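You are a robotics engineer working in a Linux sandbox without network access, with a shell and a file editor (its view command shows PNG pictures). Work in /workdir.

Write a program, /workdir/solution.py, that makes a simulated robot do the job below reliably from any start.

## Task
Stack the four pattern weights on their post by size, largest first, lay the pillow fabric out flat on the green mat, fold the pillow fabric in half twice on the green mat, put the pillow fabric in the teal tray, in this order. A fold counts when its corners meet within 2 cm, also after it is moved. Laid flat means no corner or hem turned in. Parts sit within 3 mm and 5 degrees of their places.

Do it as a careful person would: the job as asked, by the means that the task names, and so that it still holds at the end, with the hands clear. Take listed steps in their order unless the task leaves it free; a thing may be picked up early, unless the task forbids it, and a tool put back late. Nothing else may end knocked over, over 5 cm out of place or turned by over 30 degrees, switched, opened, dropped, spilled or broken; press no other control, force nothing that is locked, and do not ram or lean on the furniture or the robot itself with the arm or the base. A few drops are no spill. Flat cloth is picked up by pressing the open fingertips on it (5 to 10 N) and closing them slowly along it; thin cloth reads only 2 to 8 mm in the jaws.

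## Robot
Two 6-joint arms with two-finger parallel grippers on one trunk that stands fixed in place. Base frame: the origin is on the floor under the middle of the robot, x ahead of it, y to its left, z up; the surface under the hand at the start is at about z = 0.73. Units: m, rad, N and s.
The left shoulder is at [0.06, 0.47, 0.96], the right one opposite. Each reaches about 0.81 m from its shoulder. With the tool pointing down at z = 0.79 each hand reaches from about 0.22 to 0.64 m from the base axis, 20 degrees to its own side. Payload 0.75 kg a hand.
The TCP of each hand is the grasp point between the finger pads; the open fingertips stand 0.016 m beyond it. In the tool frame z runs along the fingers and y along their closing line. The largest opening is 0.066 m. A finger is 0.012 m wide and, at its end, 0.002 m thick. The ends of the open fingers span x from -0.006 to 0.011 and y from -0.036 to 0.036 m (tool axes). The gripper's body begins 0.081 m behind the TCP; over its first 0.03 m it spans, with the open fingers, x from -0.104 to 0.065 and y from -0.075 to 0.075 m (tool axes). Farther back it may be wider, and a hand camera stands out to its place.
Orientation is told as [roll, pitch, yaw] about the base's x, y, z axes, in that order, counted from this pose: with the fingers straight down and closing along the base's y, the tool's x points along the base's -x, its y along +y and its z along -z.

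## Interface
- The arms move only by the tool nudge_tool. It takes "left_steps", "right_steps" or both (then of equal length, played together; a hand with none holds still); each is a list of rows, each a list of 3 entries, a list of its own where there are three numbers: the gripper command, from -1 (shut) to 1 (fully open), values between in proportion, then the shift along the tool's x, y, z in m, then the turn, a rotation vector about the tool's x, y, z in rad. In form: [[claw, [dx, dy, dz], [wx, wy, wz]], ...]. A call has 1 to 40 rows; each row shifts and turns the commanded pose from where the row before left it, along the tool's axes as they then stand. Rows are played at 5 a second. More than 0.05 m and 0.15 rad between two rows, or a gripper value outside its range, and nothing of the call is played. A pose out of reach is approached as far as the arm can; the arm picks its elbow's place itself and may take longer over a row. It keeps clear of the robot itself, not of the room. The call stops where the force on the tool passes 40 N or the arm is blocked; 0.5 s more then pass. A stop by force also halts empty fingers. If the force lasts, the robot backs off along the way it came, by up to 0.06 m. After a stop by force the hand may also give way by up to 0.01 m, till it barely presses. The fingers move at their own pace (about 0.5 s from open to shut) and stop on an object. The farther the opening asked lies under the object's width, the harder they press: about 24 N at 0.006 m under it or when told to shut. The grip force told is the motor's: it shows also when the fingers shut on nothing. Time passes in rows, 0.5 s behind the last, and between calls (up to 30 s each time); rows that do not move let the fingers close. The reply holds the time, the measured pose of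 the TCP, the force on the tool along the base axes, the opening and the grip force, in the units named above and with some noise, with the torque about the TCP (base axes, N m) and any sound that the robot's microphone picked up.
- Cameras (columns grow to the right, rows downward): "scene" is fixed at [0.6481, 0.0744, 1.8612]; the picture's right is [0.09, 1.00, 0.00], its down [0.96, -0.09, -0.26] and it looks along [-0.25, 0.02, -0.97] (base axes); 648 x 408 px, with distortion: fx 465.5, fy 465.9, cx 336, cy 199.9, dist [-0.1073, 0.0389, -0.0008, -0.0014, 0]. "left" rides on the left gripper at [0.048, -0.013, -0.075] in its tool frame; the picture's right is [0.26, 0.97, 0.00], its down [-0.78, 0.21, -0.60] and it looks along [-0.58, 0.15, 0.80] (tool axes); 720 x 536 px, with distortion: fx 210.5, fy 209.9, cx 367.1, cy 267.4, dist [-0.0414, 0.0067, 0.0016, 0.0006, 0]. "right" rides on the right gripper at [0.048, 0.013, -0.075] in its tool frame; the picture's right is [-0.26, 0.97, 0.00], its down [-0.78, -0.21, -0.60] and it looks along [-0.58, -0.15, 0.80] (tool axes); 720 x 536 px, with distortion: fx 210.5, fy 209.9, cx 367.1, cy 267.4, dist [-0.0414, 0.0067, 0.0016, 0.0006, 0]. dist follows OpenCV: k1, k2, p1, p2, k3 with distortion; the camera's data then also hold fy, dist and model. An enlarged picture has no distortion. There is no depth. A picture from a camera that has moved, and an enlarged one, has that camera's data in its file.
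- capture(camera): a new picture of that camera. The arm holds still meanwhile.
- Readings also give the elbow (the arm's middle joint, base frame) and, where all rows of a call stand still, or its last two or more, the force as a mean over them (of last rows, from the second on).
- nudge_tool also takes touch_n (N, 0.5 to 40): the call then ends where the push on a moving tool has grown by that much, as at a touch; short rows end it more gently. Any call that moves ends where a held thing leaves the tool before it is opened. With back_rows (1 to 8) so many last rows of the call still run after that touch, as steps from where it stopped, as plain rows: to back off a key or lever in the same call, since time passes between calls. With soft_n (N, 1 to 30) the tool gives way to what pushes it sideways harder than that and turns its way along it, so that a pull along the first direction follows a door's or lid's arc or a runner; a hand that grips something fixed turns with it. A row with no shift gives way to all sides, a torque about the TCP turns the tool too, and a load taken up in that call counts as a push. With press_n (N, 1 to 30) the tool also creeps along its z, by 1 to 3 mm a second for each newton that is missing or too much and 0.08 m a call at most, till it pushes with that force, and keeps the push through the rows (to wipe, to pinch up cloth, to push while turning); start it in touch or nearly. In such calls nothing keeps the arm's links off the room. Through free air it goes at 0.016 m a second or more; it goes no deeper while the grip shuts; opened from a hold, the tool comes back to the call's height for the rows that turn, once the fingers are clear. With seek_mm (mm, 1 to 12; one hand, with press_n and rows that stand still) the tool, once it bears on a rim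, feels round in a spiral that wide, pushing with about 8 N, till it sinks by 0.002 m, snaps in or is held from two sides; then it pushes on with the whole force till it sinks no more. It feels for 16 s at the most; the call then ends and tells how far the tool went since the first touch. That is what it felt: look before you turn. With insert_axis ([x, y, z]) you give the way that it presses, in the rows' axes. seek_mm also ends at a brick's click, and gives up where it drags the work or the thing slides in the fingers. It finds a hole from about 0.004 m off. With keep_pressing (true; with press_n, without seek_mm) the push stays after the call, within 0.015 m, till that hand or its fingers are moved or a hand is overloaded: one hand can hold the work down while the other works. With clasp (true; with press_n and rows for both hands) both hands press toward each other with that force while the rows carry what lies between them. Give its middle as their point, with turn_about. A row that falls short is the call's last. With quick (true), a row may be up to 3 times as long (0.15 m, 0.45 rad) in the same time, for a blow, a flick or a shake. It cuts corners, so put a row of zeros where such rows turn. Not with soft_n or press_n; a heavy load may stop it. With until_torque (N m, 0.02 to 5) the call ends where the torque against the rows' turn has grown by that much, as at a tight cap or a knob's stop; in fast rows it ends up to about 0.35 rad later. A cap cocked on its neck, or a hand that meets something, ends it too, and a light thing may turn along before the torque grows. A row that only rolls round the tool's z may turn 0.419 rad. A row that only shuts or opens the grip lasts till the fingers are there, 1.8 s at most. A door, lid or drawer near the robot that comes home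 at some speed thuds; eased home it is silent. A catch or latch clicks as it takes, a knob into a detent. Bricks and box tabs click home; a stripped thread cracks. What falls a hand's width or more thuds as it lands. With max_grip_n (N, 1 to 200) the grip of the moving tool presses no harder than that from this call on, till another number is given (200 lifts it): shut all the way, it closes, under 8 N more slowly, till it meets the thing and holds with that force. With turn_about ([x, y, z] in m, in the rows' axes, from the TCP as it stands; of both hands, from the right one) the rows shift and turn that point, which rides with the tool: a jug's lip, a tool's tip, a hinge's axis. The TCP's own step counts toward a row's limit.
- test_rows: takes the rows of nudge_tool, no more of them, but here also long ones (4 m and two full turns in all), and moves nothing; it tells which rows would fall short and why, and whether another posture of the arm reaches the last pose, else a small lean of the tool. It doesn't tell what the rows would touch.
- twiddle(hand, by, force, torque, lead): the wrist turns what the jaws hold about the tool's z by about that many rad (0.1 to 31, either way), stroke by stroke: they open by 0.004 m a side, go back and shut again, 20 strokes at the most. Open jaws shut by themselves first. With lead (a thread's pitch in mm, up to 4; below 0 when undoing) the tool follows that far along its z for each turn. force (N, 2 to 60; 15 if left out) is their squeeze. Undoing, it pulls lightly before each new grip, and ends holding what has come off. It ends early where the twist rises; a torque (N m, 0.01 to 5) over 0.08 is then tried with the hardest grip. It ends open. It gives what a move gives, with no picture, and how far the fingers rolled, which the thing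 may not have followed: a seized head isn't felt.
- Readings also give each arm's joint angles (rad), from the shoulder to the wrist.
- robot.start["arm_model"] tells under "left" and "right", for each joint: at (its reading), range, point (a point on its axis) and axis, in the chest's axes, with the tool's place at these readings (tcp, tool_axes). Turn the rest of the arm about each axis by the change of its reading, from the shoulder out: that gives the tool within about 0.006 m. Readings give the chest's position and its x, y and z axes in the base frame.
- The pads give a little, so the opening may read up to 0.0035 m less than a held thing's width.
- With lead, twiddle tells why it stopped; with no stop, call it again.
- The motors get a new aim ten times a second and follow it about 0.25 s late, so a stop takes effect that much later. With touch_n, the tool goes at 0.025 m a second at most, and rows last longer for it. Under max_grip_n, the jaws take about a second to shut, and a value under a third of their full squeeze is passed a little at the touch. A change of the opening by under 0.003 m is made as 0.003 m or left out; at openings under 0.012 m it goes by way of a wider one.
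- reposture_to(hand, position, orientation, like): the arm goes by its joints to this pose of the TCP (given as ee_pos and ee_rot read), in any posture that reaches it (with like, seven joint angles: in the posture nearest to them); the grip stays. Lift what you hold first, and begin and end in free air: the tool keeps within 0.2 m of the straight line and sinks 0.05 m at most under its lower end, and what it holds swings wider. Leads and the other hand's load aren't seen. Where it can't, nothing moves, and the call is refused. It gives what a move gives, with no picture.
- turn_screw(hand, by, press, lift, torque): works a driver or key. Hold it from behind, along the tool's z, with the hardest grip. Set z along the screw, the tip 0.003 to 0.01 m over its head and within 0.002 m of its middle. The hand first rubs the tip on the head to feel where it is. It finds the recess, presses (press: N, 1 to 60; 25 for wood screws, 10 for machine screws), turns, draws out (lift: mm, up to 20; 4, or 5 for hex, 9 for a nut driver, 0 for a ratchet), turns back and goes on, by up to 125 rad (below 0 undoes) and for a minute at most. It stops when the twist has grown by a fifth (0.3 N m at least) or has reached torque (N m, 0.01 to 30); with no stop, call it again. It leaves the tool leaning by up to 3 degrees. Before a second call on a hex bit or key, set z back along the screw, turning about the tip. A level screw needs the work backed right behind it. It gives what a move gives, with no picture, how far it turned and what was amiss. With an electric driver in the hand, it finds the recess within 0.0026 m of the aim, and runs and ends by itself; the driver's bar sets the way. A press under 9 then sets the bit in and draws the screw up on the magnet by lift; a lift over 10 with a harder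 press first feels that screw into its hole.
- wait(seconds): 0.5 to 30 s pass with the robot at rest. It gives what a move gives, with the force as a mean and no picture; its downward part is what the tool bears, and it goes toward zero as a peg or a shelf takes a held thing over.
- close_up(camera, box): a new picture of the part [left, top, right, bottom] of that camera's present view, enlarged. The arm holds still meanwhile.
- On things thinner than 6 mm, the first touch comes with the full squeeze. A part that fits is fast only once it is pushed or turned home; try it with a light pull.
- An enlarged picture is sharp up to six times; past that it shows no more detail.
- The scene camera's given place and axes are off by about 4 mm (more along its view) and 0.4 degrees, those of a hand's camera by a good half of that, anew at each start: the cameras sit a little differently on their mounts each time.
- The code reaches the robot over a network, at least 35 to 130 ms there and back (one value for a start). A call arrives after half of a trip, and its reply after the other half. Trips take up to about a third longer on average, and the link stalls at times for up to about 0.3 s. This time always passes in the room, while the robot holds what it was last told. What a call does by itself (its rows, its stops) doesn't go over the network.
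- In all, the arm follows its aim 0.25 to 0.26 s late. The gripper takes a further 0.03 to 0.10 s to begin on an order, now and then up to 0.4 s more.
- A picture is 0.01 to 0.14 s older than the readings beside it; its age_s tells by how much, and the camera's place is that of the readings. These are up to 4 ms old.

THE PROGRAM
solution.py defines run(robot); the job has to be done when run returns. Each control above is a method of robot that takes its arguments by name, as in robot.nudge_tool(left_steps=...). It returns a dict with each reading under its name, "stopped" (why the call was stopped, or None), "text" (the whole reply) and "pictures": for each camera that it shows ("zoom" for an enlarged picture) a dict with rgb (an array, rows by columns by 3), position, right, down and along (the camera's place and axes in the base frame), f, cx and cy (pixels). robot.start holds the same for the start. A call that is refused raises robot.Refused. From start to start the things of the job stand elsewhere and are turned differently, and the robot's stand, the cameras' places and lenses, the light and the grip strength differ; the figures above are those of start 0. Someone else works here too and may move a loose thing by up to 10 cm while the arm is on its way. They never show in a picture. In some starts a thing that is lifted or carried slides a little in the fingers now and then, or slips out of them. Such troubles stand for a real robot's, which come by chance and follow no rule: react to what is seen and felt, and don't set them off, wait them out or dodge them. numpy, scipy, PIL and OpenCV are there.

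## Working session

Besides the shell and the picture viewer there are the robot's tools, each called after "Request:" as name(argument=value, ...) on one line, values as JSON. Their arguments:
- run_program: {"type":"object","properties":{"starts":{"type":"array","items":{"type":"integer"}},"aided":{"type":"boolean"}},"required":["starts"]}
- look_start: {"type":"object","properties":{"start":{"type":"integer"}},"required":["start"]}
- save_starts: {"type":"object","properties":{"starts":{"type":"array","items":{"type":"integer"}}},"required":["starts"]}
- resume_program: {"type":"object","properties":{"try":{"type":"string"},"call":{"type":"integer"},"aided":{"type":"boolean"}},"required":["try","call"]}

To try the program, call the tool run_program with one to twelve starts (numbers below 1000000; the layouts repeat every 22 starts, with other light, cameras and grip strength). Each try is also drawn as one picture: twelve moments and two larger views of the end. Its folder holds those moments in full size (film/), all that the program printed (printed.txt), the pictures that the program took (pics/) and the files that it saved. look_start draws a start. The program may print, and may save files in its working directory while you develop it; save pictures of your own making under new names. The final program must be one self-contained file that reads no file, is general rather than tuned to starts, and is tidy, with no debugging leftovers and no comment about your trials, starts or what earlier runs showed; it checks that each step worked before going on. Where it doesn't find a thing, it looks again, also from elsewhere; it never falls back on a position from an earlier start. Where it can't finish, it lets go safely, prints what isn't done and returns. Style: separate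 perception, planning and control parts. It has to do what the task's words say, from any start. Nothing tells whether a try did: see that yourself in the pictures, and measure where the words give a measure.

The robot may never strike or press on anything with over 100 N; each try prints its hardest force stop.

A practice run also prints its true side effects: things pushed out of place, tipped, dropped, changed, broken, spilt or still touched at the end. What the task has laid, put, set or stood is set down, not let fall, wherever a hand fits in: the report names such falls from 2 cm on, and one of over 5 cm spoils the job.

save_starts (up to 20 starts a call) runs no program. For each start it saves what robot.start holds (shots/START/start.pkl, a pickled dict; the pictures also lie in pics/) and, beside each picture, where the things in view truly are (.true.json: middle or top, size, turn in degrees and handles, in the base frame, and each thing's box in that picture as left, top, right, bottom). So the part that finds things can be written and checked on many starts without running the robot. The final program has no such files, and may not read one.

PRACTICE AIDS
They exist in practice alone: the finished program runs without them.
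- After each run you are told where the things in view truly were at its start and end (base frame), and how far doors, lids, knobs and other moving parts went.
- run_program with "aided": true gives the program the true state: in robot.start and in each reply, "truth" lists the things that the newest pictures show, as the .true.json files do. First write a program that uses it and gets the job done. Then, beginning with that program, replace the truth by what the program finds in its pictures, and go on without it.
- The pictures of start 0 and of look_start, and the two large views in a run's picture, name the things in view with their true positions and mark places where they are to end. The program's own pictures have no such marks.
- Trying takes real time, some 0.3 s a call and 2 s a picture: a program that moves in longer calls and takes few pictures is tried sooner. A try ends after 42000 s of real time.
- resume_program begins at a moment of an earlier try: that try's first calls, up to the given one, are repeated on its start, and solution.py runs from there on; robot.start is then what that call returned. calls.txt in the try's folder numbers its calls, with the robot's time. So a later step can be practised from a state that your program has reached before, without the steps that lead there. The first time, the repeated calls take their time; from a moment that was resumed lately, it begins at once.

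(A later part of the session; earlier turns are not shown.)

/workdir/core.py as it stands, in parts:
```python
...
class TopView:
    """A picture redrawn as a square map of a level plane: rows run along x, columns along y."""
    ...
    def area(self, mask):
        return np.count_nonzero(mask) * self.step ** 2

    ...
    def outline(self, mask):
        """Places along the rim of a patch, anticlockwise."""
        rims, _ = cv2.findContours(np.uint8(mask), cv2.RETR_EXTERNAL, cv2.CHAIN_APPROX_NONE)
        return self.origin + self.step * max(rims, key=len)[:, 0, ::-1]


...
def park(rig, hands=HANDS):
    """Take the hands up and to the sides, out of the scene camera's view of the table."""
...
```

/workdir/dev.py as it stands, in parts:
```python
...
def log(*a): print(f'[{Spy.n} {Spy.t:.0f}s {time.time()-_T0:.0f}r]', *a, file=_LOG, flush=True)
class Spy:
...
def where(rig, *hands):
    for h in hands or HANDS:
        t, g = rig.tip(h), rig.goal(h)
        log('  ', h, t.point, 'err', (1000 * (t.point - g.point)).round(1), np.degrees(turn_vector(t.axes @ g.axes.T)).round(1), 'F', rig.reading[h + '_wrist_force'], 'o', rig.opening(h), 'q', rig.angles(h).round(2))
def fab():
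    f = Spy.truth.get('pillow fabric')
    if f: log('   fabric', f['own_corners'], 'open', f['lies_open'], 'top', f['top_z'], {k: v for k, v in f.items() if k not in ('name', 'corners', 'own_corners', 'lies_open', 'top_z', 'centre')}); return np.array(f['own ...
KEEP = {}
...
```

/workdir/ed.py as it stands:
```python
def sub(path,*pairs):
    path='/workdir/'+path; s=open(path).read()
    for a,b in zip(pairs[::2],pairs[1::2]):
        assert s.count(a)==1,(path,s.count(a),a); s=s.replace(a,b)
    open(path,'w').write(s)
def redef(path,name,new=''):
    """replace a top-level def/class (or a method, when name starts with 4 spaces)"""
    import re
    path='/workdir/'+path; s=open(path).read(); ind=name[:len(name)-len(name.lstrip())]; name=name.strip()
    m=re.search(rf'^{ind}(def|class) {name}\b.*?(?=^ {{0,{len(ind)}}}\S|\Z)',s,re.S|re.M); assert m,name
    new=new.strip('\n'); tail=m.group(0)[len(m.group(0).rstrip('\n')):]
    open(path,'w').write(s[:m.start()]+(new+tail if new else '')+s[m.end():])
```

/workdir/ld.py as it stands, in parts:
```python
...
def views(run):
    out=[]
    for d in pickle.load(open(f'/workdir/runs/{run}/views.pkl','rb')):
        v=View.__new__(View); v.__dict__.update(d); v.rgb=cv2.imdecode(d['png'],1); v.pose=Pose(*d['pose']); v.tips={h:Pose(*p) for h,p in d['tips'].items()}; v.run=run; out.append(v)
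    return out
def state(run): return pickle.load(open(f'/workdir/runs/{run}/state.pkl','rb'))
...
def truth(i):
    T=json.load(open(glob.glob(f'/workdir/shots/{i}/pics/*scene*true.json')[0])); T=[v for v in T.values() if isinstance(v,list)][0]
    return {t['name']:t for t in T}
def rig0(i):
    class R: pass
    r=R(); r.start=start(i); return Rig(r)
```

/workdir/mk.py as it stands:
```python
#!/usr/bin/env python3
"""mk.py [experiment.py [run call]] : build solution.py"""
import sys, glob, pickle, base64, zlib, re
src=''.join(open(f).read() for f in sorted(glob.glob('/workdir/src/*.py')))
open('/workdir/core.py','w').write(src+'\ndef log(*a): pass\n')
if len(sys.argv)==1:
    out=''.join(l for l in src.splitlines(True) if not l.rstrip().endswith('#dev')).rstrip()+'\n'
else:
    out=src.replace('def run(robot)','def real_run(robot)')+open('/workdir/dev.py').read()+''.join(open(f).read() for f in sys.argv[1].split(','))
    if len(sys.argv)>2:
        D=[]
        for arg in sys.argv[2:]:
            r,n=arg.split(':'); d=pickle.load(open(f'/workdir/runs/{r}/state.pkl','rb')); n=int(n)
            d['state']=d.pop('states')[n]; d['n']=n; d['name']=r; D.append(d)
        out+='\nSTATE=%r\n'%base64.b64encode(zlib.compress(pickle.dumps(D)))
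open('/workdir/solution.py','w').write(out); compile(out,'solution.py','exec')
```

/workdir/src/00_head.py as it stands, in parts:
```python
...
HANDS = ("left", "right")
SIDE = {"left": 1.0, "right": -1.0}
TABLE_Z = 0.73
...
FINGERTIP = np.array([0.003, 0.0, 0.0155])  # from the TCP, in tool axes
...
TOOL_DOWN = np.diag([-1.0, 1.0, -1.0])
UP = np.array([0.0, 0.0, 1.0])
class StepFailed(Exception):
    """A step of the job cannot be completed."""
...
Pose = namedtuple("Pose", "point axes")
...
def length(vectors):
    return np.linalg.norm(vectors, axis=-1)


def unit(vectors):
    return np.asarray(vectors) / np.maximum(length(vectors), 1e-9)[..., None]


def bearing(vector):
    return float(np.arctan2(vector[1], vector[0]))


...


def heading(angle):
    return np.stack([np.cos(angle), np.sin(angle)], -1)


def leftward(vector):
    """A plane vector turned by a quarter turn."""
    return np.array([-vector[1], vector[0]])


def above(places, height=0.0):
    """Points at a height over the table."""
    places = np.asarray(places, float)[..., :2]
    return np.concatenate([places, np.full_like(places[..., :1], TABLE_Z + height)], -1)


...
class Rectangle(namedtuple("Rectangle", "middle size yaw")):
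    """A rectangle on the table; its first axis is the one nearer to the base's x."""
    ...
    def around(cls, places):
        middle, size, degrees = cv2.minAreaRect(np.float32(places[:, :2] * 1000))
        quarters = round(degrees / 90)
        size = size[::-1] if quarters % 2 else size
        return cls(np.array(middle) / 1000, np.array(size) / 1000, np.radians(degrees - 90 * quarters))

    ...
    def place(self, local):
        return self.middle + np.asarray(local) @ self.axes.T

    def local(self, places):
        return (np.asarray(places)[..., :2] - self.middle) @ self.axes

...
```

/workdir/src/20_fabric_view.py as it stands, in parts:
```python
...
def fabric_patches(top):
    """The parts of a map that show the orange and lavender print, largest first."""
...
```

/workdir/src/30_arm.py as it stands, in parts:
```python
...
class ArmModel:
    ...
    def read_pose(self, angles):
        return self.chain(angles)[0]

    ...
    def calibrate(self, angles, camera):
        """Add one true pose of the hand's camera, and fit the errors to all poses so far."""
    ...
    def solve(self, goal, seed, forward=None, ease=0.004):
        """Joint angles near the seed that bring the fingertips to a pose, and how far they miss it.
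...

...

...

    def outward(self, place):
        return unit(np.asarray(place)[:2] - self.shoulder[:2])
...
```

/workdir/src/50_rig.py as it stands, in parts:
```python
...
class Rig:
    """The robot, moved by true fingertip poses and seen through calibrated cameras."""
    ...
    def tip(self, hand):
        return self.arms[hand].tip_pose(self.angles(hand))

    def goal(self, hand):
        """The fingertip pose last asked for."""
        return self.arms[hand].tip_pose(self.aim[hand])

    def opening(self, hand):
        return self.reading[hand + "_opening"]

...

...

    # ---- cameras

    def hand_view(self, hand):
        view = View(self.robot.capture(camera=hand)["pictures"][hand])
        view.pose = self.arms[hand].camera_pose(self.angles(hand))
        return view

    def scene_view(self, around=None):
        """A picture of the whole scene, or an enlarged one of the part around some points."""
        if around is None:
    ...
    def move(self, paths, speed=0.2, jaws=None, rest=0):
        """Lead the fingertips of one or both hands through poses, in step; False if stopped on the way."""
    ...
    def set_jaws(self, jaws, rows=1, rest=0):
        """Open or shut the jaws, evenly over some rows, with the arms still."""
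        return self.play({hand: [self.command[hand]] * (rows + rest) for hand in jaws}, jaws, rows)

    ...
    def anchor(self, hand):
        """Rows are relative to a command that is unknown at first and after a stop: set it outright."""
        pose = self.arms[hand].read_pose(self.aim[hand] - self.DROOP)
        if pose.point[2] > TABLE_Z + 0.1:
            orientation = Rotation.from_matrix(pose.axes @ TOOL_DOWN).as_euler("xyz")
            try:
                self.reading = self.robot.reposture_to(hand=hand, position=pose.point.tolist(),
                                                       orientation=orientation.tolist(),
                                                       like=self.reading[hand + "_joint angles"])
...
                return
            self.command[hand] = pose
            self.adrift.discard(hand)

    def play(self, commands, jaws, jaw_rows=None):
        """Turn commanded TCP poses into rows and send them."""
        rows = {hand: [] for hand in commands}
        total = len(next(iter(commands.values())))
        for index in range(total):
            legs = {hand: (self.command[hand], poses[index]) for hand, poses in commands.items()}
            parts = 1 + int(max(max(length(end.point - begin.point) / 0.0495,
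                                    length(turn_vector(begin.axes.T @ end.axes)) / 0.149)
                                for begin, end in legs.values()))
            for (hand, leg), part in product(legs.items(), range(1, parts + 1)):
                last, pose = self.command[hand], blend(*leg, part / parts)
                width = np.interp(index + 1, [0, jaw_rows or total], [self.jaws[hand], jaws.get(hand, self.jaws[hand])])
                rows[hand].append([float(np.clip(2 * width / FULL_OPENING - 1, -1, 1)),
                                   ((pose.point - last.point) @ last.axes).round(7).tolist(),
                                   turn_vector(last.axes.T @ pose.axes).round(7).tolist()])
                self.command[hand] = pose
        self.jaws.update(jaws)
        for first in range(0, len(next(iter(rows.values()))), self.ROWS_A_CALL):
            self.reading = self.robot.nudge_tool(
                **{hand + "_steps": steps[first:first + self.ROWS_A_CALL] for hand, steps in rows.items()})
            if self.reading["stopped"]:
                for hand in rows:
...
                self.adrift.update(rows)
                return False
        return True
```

View /workdir/tmp/a.png

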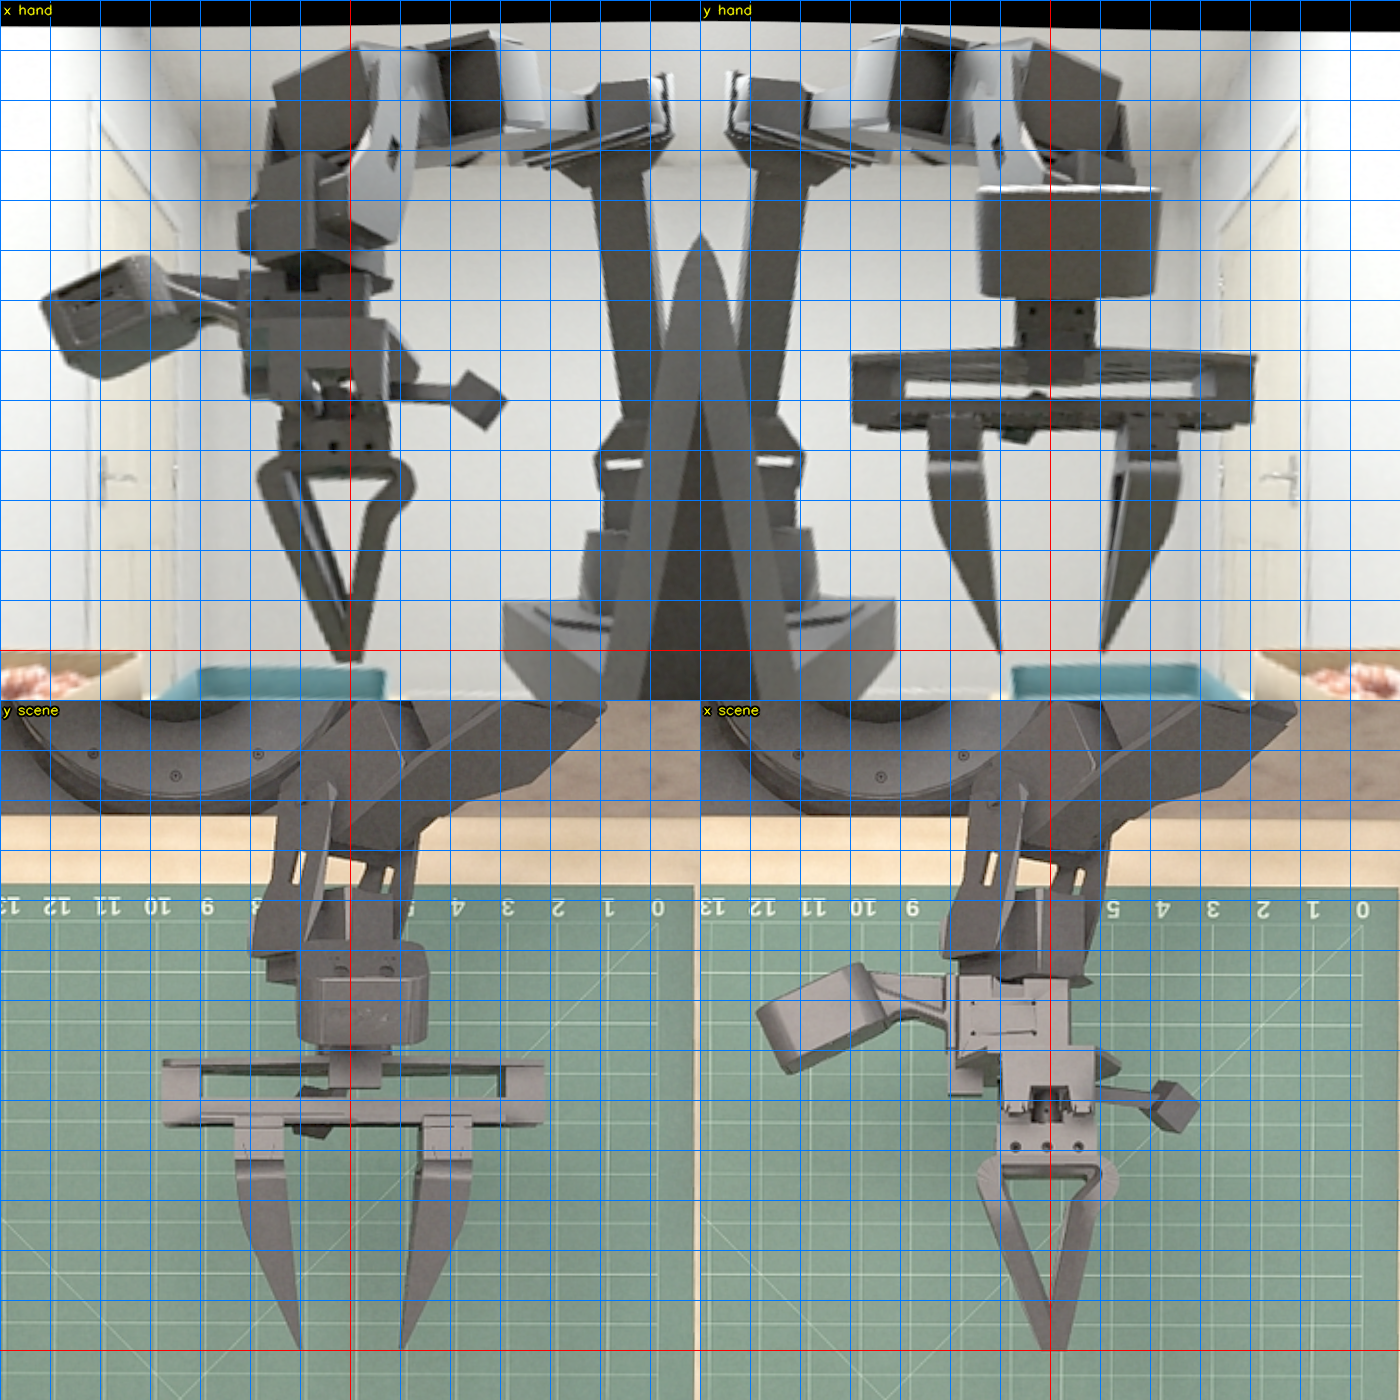

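```bash
cd /workdir; cat >> src/20_fabric_view.py <<'E'
Tip = namedtuple("Tip", "place inward angle")


class Silhouette:
    """The fabric's outline on the table."""

    SPACING = 0.002

    def __init__(self, top, patch):
        self.area = top.area(patch)
        self.middle = top.places[patch].mean(0)
        rim = ndimage.gaussian_filter1d(top.outline(patch), 1.5, axis=0, mode="wrap")
        run = np.r_[0, np.cumsum(length(np.diff(rim, axis=0)))]
        self.rim = np.stack([np.interp(np.arange(0, run[-1], self.SPACING), run, part) for part in rim.T], -1)
        self.box = Rectangle.around(self.rim)

    def depth(self, place):
        """How far a place lies inside the outline; negative outside."""
        return cv2.pointPolygonTest(np.float32(self.rim), (float(place[0]), float(place[1])), True)

    def stretch(self, place, distance):
        """The rim from a place on for some way: anticlockwise, or back if the distance is negative."""
        steps = np.arange(int(abs(distance) / self.SPACING) + 1) * int(np.sign(distance))
        return self.rim[(np.argmin(length(self.rim - place)) + steps) % len(self.rim)]

    def tip_at(self, place):
        ahead, behind = (unit(self.stretch(place, way)[-1] - place) for way in (0.045, -0.045))
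        angle = (bearing(behind) - bearing(ahead)) % (2 * np.pi)
        return Tip(place, heading(bearing(ahead) + angle / 2), angle)

    def tip_toward(self, direction):
        return self.tip_at(self.rim[np.argmax(self.rim @ direction)])

    def tips(self):
        """The outline's pointed places, anticlockwise."""
        angles = np.array([self.tip_at(place).angle for place in self.rim])
        sharpest = angles == ndimage.minimum_filter1d(angles, 31, mode="wrap")
        return [self.tip_at(place) for place in self.rim[sharpest & (angles < 2.3)]]

    def corners(self):
        """The four outermost tips: near right, far right, far left, near left."""
        return [self.tip_toward(self.box.axes @ np.sign(self.box.local(corner))) for corner in self.box.corners]

    def bulge(self, first, second):
        """How far the rim strays from the straight line between two places on it, anticlockwise."""
        chord = second - first
        return np.abs((self.stretch(first, length(chord)) - first) @ leftward(unit(chord))).max()


E
cat > src/35_reach.py <<'E'
Obstacle = namedtuple("Obstacle", "outline height")


def hand_shape(opening):
    """Points on the outside of a hand, from the point between its fingertips, in tool axes."""
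    halves = [(0.005 + 0.38 * back, opening / 2 + 0.002 + 0.42 * back, back) for back in np.linspace(0, 0.063, 8)]
    halves += [(0.022, 0.076, 0.09), (0.022, 0.05, 0.09), (0.0, 0.076, 0.09), (0.035, 0.035, 0.19)]
    points = [(a * x, b * y, -back) for x, y, back in halves for a, b in product((-1, 1), repeat=2)]
    camera_and_mount = [(0.04, 0.089), (0.06, 0.089), (-0.075, 0.122), (-0.105, 0.11), (-0.118, 0.135)]
    return np.array(points + [(x, y, -back) for x, back in camera_and_mount for y in (-0.024, 0, 0.024)])


def clearance(obstacles, points, inside=None):
    """How far points lie from the nearest obstacle; the one given as `inside` is hollow."""
    least = np.full(points.shape[:-1], 1.0)
    for obstacle in obstacles:
        aside = obstacle.outline.depth(points) * (1 if obstacle is inside else -1)
        least = np.minimum(least, np.maximum(aside, points[..., 2] - TABLE_Z - obstacle.height))
    return least


def hand_pose(arm, point, facing=None, obstacles=(), opening=0.0, twist=0.0, level=False, inside=None):
    """The pose that gets the fingertips to a point clear of obstacles, as upright and as nearly
    facing a given way as can be; also what that costs, which is over 10 if it cannot be done.

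    twist: how far the hand may be turned from that way.  level: both fingertips at one height."""
    outward = arm.outward(point)
    wanted = bearing(outward if facing is None else facing)
    leans = np.arange(-0.6, 1.5, 0.06)
    turns, ahead, aside = (part.ravel() for part in np.meshgrid(
        np.linspace(-twist, twist, 1 + 2 * int(twist / 0.1)), leans, [0.0] if level else np.linspace(-0.48, 0.48, 9)))
    toward = heading(wanted + turns) if level else outward[None]
    toward = toward * np.where(toward @ outward < 0, -1, 1)[:, None]
    tilts = ahead[:, None] * toward[:, ::-1] * [1, -1] + aside[:, None] * toward
    axes = (Rotation.from_rotvec(np.c_[tilts, np.zeros(len(tilts))])
            * Rotation.from_rotvec((wanted + turns)[:, None] * UP)).as_matrix() @ TOOL_DOWN
    shape = hand_shape(opening)
    body = point + shape @ axes.transpose(0, 2, 1)
    over_table = (body[..., 2] - TABLE_Z)[:, shape[:, 2] < -0.05].min(1)
    gap = np.minimum(clearance(obstacles, body, inside).min(1), over_table)
    short = arm.overreach(point, axes)
    cost = (turns ** 2 + ahead ** 2 + 2 * aside ** 2 + 6000 * np.maximum(0.018 - gap, 0) ** 2 + 10 * (gap < 0)
            + (short > 0) * (20 + 1000 * short))
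    best = np.argmin(cost)
    return Pose(np.asarray(point, float), axes[best]), cost[best]


def reaching(arm, point, facing=None):
    """An easy pose in free air."""
    return hand_pose(arm, point, facing)[0]


def facing_of(pose):
    """The way that a hand would face if it were stood upright."""
    return unit(leftward(-pose.axes[:2, 1]) - pose.axes[:2, 0])


def raised(pose, height):
    return Pose(pose.point + height * UP, pose.axes)


E
cat > src/40_fabric_plan.py <<'E'
Pinch = namedtuple("Pinch", "pose closing cost")


def plan_pinch(arm, tip, obstacles, closing=None, bite=0.032, opening=PINCH_OPENING):
    """A pinch with one finger on the fabric behind a tip, and the other off its edge."""
    closing = tip.inward if closing is None else closing
    inner = tip.place + bite * tip.inward
    facing = leftward(closing) * (1 if leftward(closing) @ arm.outward(inner) >= 0 else -1)
    across = closing
    for _ in range(2):
        pose, cost = hand_pose(arm, above(inner - across * opening / 2), facing, obstacles, opening, 1.5, level=True)
        across = pose.axes[:2, 1] * np.sign(pose.axes[:2, 1] @ closing)
    height = 0.001 + 0.004 * abs(pose.axes[2, 0])
    return Pinch(Pose(above(inner - across * opening / 2, height), pose.axes), across, cost)


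def plan_spot(mat, obstacles):
    """Where the flat fabric is to lie: on the mat, near the robot, and clear of what stands around."""
    edge = np.linspace(-0.5, 0.5, 12)
    rim = np.array([part for t in edge for part in ((t, -0.5), (t, 0.5), (0.5, t))]) * FABRIC_SIZE

    def cost(spot):
        free = clearance(obstacles, above(spot.place(rim))).min()
        elbow_room = clearance([thing for thing in obstacles if thing.height > 0.02], above(spot.corners))
        return (30 * max(0.012 - free, 0) + 30 * max(0.012 - mat.depth(spot.corners).min(), 0)
                + 30 * np.sum(np.maximum(0.09 - elbow_room, 0) ** 2) + spot.middle[0] + spot.yaw ** 2)

    return min((Rectangle(mat.place((x, y)), FABRIC_SIZE, mat.yaw + yaw) for x, y, yaw in product(
        np.arange(-0.04, 0.041, 0.01), np.arange(-0.05, 0.051, 0.005), np.arange(-0.2, 0.21, 0.04))), key=cost)


def choose_hold(seen, trail):
    """Two tips by which to hang the fabric so that it opens further, and how far apart to hold them.

    What trailed as the fabric was laid down hung lowest before, so it is a true corner."""
    tips = [tip for tip in seen.tips() if tip.angle < 2.1 and (tip.place - seen.middle) @ trail > 0]
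    for first, second in zip(tips, tips[1:] + tips[:1]):
        hem = length(second.place - first.place)
        if -0.07 < hem - FABRIC_SIZE[1] < 0.02 and seen.bulge(first.place, second.place) < 0.03:
            return (first, second), FABRIC_SIZE[1] - 2 * HELD_INSET
    corner = seen.tip_toward(trail)
    other = seen.tip_at(seen.rim[np.argmax(length(seen.rim - corner.place))])
    return (corner, other), min(length(other.place - corner.place), FABRIC_SIZE[1]) - 2 * HELD_INSET - 0.01


def carry_paths(arms, pinches, stations, turn_over, obstacles):
    """Poses for both hands that take a held edge through stations: middle, half of the span, height.

    turn_over: for each station, how far the fabric has swung through to the edge's other side (0 to 1)."""
    paths = {}
    edge = pinches["left"].pose.point - pinches["right"].pose.point
    for hand, pinch in pinches.items():
        slant = wrapped(bearing(pinch.closing) - bearing(-SIDE[hand] * edge))
        mirror = np.sign(slant) * min(np.pi - 2 * abs(slant), np.pi / 2)
        paths[hand] = []
        for (middle, half, height), share in zip(stations, turn_over):
            facing = bearing(facing_of(pinch.pose)) + wrapped(bearing(half) - bearing(edge)) + share * mirror
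            point = above(middle + SIDE[hand] * half, height)
            outward = bearing(arms[hand].outward(point))
            facing = heading(outward + np.clip(wrapped(facing - outward), -2.6, 2.6))
            paths[hand].append(hand_pose(arms[hand], point, facing, obstacles, RELEASE_OPENING)[0])
    return paths


def plan_lay(arms, pinches, seen, span, spot, obstacles):
    """Lift the fabric over the far side of its spot, and draw it toward the robot on the way down."""
    ahead, across = spot.axes.T
    held = [pinches[hand].pose.point[:2] for hand in HANDS]
    drop = FABRIC_SIZE[0] - HELD_INSET
    near = spot.middle - (FABRIC_SIZE[0] / 2 - HELD_INSET) * ahead
    half = across * span / 2
    stations = [((held[0] + held[1] + 2 * spot.middle) / 4, unit(unit(held[0] - held[1]) + across) * span * 0.46, 0.2)]
    stations += [(near + way * ahead, half, height) for way, height in (
        (drop + 0.03, drop + 0.06), (drop + 0.03, drop + 0.015), (0.78 * drop, 0.76 * drop), (0.03, 0.03), (0.0, 0.008))]
    flips = (seen.middle - held[0]) @ leftward(held[0] - held[1]) > 0
    return carry_paths(arms, pinches, stations, flips * np.array([0.3, 0.5, 0.5, 0.6, 1, 1]), obstacles)


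E
cat > src/55_hands.py <<'E'
def travel(rig, poses, jaws=None, hover=0.02):
    """Go over everything on the table to just above the given poses."""
    paths = {}
    for hand, pose in poses.items():
        ends = [rig.goal(hand), pose]
        paths[hand] = [end if end.point[2] > TABLE_Z + TRAVEL_HEIGHT
                       else Pose(above(end.point, TRAVEL_HEIGHT), end.axes) for end in ends]
    rig.move(paths, speed=0.23, jaws=jaws)
    return rig.move({hand: raised(pose, hover) for hand, pose in poses.items()})


def press_down(rig, poses):
    """Set the open fingertips on the table with a light push."""
    depth = dict.fromkeys(poses, 0.002)
    for _ in range(4):
        if not rig.move({hand: raised(poses[hand], -depth[hand]) for hand in depth}, speed=0.06):
            return
        where(rig, *depth)  #dev
        lack = {hand: PINCH_PUSH - rig.push(hand) for hand in depth}
        depth = {hand: depth[hand] + lack[hand] / 3000 for hand in depth if not -6 < lack[hand] < 3}
        if not depth:
            return


def pinch_up(rig, poses, opening=PINCH_OPENING):
    """Pinch fabric and lift it a little; tells whether every hand has got it."""
    travel(rig, poses, dict.fromkeys(poses, opening))
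    press_down(rig, poses)
    for h in poses: rig.hand_view(h)  #dev
    rig.set_jaws(dict.fromkeys(poses, 0.0), rows=PINCH_ROWS)
    where(rig, *poses)  #dev
    rig.move({hand: raised(pose, 0.025) for hand, pose in poses.items()}, speed=0.1)
    log('PINCHED', {h: rig.opening(h) for h in poses}); [rig.hand_view(h) for h in poses]  #dev
    return all(rig.holds(hand) for hand in poses)


def let_go(rig, hands, opening=RELEASE_OPENING):
    """Open the jaws and draw the fingers straight up."""
    rig.set_jaws(dict.fromkeys(hands, opening))
    rig.move({hand: raised(rig.goal(hand), 0.07) for hand in hands})


E
cat > src/75_fabric.py <<'E'
def look_at_fabric(rig, mat):
    """The fabric's silhouette on and around the mat."""
    top = TopView(rig.scene_view(above(mat._replace(size=mat.size + 0.1).corners)), mat.middle, 0.36, 0.001, 0.002)
    patches = fabric_patches(top)
    if not patches:
        raise StepFailed("the fabric is not to be seen")
    seen = Silhouette(top, patches[0])
    fab(); log('   seen', round(seen.area, 4), seen.box)  #dev
    return seen


def draw_out(rig, mat, hand):
    """Hang the fabric from one hand and trail it across the mat; tells the way that it trails."""
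    arm, start = rig.arms[hand], rig.goal(hand)
    first, last = (mat.place((x, SIDE[hand] * y)) for x, y in ((0.09, 0.15), (-0.16, -0.2)))
    last = arm.within(last, 0.68)
    rig.move({hand: [reaching(arm, above(start.point, 0.15), facing_of(start)),
                     reaching(arm, above(arm.within(start.point, 0.58), 0.55)),
                     reaching(arm, above(arm.within(first, 0.62), 0.53))]}, speed=0.24, rest=2)
    rig.move({hand: [reaching(arm, above(arm.within(first + (last - first) * share, reach), height))
                     for share, height, reach in ((0, 0.46, 0.64), (0.45, 0.26, 0.68), (0.9, 0.08, 0.68), (1, 0.015, 0.68))]})
    let_go(rig, [hand])
    return unit(first - last)


def assign(rig, tips, obstacles, **options):
    """A pinch for each hand, of the two ways to share two tips the easier one."""
    plans = [{hand: plan_pinch(rig.arms[hand], tip, obstacles, **options) for hand, tip in zip(HANDS, order)}
             for order in (tips, tips[::-1])]
    return min(plans, key=lambda plan: sum(pinch.cost - 10 * SIDE[hand] * pinch.pose.point[1]
                                           for hand, pinch in plan.items()))


E
python3 - <<'E'
import sys; sys.path.insert(0,'/workdir')
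from ed import *
sub('src/00_head.py',"from copy import copy\n","","FINGERTIP_WIDTH = 0.01\n","""FABRIC_SIZE = np.array([0.32, 0.44])
TRAVEL_HEIGHT = 0.125
PINCH_OPENING = 0.042
PINCH_PUSH = 9.0
PINCH_ROWS = 4
RELEASE_OPENING = 0.036
HELD_INSET = 0.018  # from a pinched corner to the jaws, along either hem
""","def heading(angle):","""def wrapped(angle):
    return (angle + np.pi) % (2 * np.pi) - np.pi


def heading(angle):""")
redef('src/30_arm.py','    reaches','''
    def overreach(self, point, axes):
        """By how much the wrist would have to go beyond its reach."""
        wrist = point - self.hand_length * axes[..., 2]
        return length(wrist - self.shoulder - self.errors[12:15]) - self.WRIST_REACH

    def within(self, place, radius):
        """A place, drawn in toward the shoulder if it lies farther out than a radius."""
        return self.shoulder[:2] + self.outward(place) * min(radius, length(place[:2] - self.shoulder[:2]))
''')
sub('src/50_rig.py',"    # ---- cameras\n",'''    def holds(self, hand):
        return self.jaws[hand] < self.opening(hand) - 0.0012

    def push(self, hand):
        """How hard the hand bears down."""
        return self.reading[hand + "_wrist_force"][2]

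    # ---- cameras
''',"""                    self.command[hand], self.aim[hand] = self.read_pose(hand), self.angles(hand)
""","""                    self.aim[hand], self.lead[hand] = self.angles(hand), np.zeros(6)
                    self.command[hand] = self.arms[hand].read_pose(self.aim[hand] - self.DROOP)
""","""            self.reading = self.robot.reposture_to(hand=hand, position=pose.point.tolist(),
                                                   orientation=orientation.tolist(),
                                                   like=self.reading[hand + "_joint angles"])
""","""            try:
                self.reading = self.robot.reposture_to(hand=hand, position=pose.point.tolist(),
                                                       orientation=orientation.tolist(),
                                                       like=self.reading[hand + "_joint angles"])
            except self.robot.Refused:
                return
""")
E
cat >> dev.py <<'E'
def true_obstacles():
    out = []; off = KEEP['off'][:2]
    for name, size, h in (('teal tray', None, 0.04), ('remnant basket', None, 0.06), ('pattern weight tray', None, 0.012), ('weight post', 0.088, 0.012), ('weight post', 0.05, 0.084)):
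        t = Spy.truth.get(name)
        if t: out.append(Obstacle(Rectangle(np.array(t['centre'][:2]) + off, np.array([size, size] if size else t['size'][:2]), 0 if size else np.radians(t['yaw'])), h))
        else: log('no truth of', name)
    return out
def gaps():
    C = np.array(Spy.truth['pillow fabric']['own_corners']); D = 1000 * length(C[:, None] - C[None]); log('   GAPS', [int(D[a, b]) for a, b in ((0, 1), (1, 2), (2, 3), (3, 0), (0, 2), (1, 3))])
E
cat > e8.py <<'E'
def spread(robot):
    rig=Rig(robot); mat=calibrate(rig)
    park(rig); rig.scene_view()
    off=np.r_[mat.middle-Spy.truth['green mat']['top'][:2],0]; KEEP['off']=off
    rig.scene_view(above(np.array([[0.25,0.15],[0.8,0.6]])))
    obstacles=true_obstacles(); spot=plan_spot(mat,obstacles); log(spot)
    L=rig.arms['left']; C=fab()+off
    d=unit((C.mean(0)-C[2])[:2]); g=C[2][:2]+0.045*d
    P=hand_pose(L,above(g,0.008),d,twist=1.5,level=True)[0]
    travel(rig,{'left':P},{'left':0.03},0.0); rig.set_jaws({'left':0}); where(rig,'left')
    trail=draw_out(rig,mat,'left')
    for k in range(6):
        park(rig); seen=look_at_fabric(rig,mat); gaps()
        if seen.area>0.965*FABRIC_SIZE.prod(): break
        tips,span=choose_hold(seen,trail); pinches=assign(rig,tips,obstacles); log('HOLD',tips,span,[p.cost for p in pinches.values()])
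        if not pinch_up(rig,{h:p.pose for h,p in pinches.items()}): let_go(rig,HANDS); continue
        paths=plan_lay(rig.arms,pinches,seen,span,spot,obstacles)
        rig.move({h:p[:2] for h,p in paths.items()},rest=1); where(rig); rig.hand_view('left')
        rig.move({h:p[2:] for h,p in paths.items()}); where(rig); [rig.hand_view(h) for h in HANDS]
        let_go(rig,HANDS); trail=spot.axes[:,0]
    return rig,mat,obstacles,seen
def main(robot): spread(robot)
E
./mk.py e8.py; cat > tmp/v.py <<'E'
import sys; sys.path.insert(0,'/workdir')
from ld import *
rig=rig0(0)
for r in ('007_start0','007_start3','008_start0','008_start5'):
    mat=Rectangle(*state(r)['keep']['mat']); v=[v for v in views(r) if v.kind=='scene_view' and v.n<=56][-1]
    t=time.time(); top=TopView(v,mat.middle,0.36,0.001); s=Silhouette(top,fabric_patches(top)[0]); print(s.area,s.box,[ (t.place.round(3),round(t.angle,2)) for t in s.tips()],time.time()-t)
    tips,span=choose_hold(s,np.array([1,0.]) if '008' in r else unit([1,1])); print(tips,span)
    ob=[Obstacle(Rectangle(np.array([0.38,0.42]),np.array([0.2,0.26]),0),0.04)]
    t=time.time(); spot=plan_spot(mat,ob); print(spot,time.time()-t); P=assign(rig,tips,ob)
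    for h,path in plan_lay(rig.arms,P,s,span,spot,ob).items():
        q=rig.aim[h]
        for p in [P[h].pose]+path:
            q,m=rig.arms[h].solve(p,q); print(h,p.point,facing_of(p),q.round(2),round(m,4)) if r=='008_start0' else 0
E
python3 tmp/v.py
```

```text
0.065506 Rectangle(middle=array([ 0.4379, -0.0244]), size=array([0.2583, 0.4181]), yaw=np.float64(-0.5618129401330366)) [(array([ 0.272, -0.167]), 1.59), (array([0.638, 0.063]), 1.75), (array([0.421, 0.181]), 1.66)] 0.13393712043762207
(Tip(place=array([0.6388, 0.0956]), inward=array([-0.8138, -0.5812]), angle=1.8228583649342838), Tip(place=array([ 0.272, -0.167]), inward=array([0.7177, 0.6964]), angle=1.585649827496294)) 0.394
Rectangle(middle=array([0.442, 0.052]), size=array([0.32, 0.44]), yaw=np.float64(2.7755575615628914e-17)) 0.2720193862915039
0.055249 Rectangle(middle=array([0.4913, 0.017 ]), size=array([0.4537, 0.2038]), yaw=np.float64(0.7836525944609558)) [(array([ 0.324, -0.137]), 1.6), (array([ 0.532, -0.086]), 1.72), (array([0.649, 0.172]), 1.74), (array([0.585, 0.204]), 2.11)] 0.09676384925842285
(Tip(place=array([0.6416, 0.1876]), inward=array([-0.7573, -0.653 ]), angle=1.9288299197849899), Tip(place=array([ 0.3241, -0.1365]), inward=array([0.5551, 0.8318]), angle=1.5993826588116375)) 0.394
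Rectangle(middle=array([0.4372, 0.0426]), size=array([0.32, 0.44]), yaw=np.float64(0.0068964423761257105)) 0.26538753509521484
0.073951 Rectangle(middle=array([0.4309, 0.1135]), size=array([0.2417, 0.444 ]), yaw=np.float64(0.012469252078589952)) [(array([ 0.329, -0.109]), 1.44), (array([0.552, 0.027]), 1.68), (array([0.544, 0.212]), 1.75), (array([0.363, 0.335]), 1.8), (array([0.309, 0.279]), 2.26)] 0.10678648948669434
(Tip(place=array([0.5528, 0.0292]), inward=array([-0.9571,  0.2896]), angle=1.6797179665971127), Tip(place=array([0.361 , 0.3338]), inward=array([ 0.166 , -0.9861]), angle=1.8190543965668473)) 0.3139168243398756
Rectangle(middle=array([0.442, 0.052]), size=array([0.32, 0.44]), yaw=np.float64(2.7755575615628914e-17)) 0.2644190788269043
left [0.3453 0.3023 0.7333] [0.004 1.   ] [ 0.79  0.67  1.86 -0.46  1.11  2.67] 0.0001
left [0.3985 0.2462 0.93  ] [-0.0603  0.9982] [0.58 0.21 1.69 0.   1.24 2.21] 0.0
left [0.632 0.209 1.092] [-0.  1.] [0.42 0.54 0.78 0.   1.16 1.99] 0.0
left [0.632 0.209 1.047] [-0.  1.] [0.42 0.56 0.88 0.   1.11 1.99] 0.0
left [0.5356 0.209  0.9595] [-0.1244  0.9922] [0.5  0.65 0.89 0.   1.55 2.19] 0.0
left [0.33  0.209 0.76 ] [-0.2581  0.9661] [0.76 0.44 2.01 0.   0.69 2.59] 0.0
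left [0.3   0.209 0.738] [-0.2009  0.9796] [0.82 0.46 2.1  0.   0.59 2.59] 0.0
right [0.5407 0.0285 0.7333] [0.474  0.8805] [ 0.75  1.17  0.77  0.3   0.65 -0.52] 0.0001
right [ 0.4865 -0.0288  0.93  ] [0.3263 0.9452] [ 0.8   0.78  0.78 -0.    1.29 -0.43] 0.0
right [ 0.632 -0.105  1.092] [0.3223 0.9466] [ 0.57  0.59  0.81 -0.    0.84 -0.67] 0.0
right [ 0.632 -0.105  1.047] [0.3223 0.9466] [ 0.57  0.67  0.76 -0.    0.93 -0.67] 0.0
right [ 0.5356 -0.105   0.9595] [0.1702 0.9854] [ 0.66  0.7   0.82 -0.    1.32 -0.74] 0.0
right [ 0.33  -0.105  0.76 ] [-0.4415  0.8973] [ 0.94  0.63  1.63 -0.    0.88 -1.09] 0.0
right [ 0.3   -0.105  0.738] [-0.4415  0.8973] [ 0.99  0.64  1.72 -0.    0.79 -1.03] 0.0
0.08859399999999999 Rectangle(middle=array([0.3883, 0.0226]), size=array([0.2434, 0.4457]), yaw=np.float64(-0.18151693200011126)) [(array([ 0.313, -0.127]), 2.3), (array([ 0.345, -0.187]), 1.87), (array([ 0.463, -0.217]), 1.64), (array([0.537, 0.213]), 1.7), (array([0.309, 0.254]), 1.7)] 0.11016392707824707
(Tip(place=array([ 0.4626, -0.2165]), inward=array([-0.5051,  0.8631]), angle=1.6384450493744858), Tip(place=array([0.537 , 0.2126]), inward=array([-0.7775, -0.6289]), angle=1.7006363601499945)) 0.404
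Rectangle(middle=array([0.435, 0.004]), size=array([0.32, 0.44]), yaw=np.float64(2.7755575615628914e-17)) 0.26593708992004395
```

```bash
cd /workdir; python3 - <<'E'
import sys; sys.path.insert(0,'/workdir')
from ed import *
sub('src/40_fabric_plan.py',"    corner = seen.tip_toward(trail)\n","    corner = max(tips or [seen.tip_toward(trail)], key=lambda tip: length(seen.rim - tip.place).max() + tip.place @ trail)\n")
E
./mk.py e8.py
```

```text
(no output)
```

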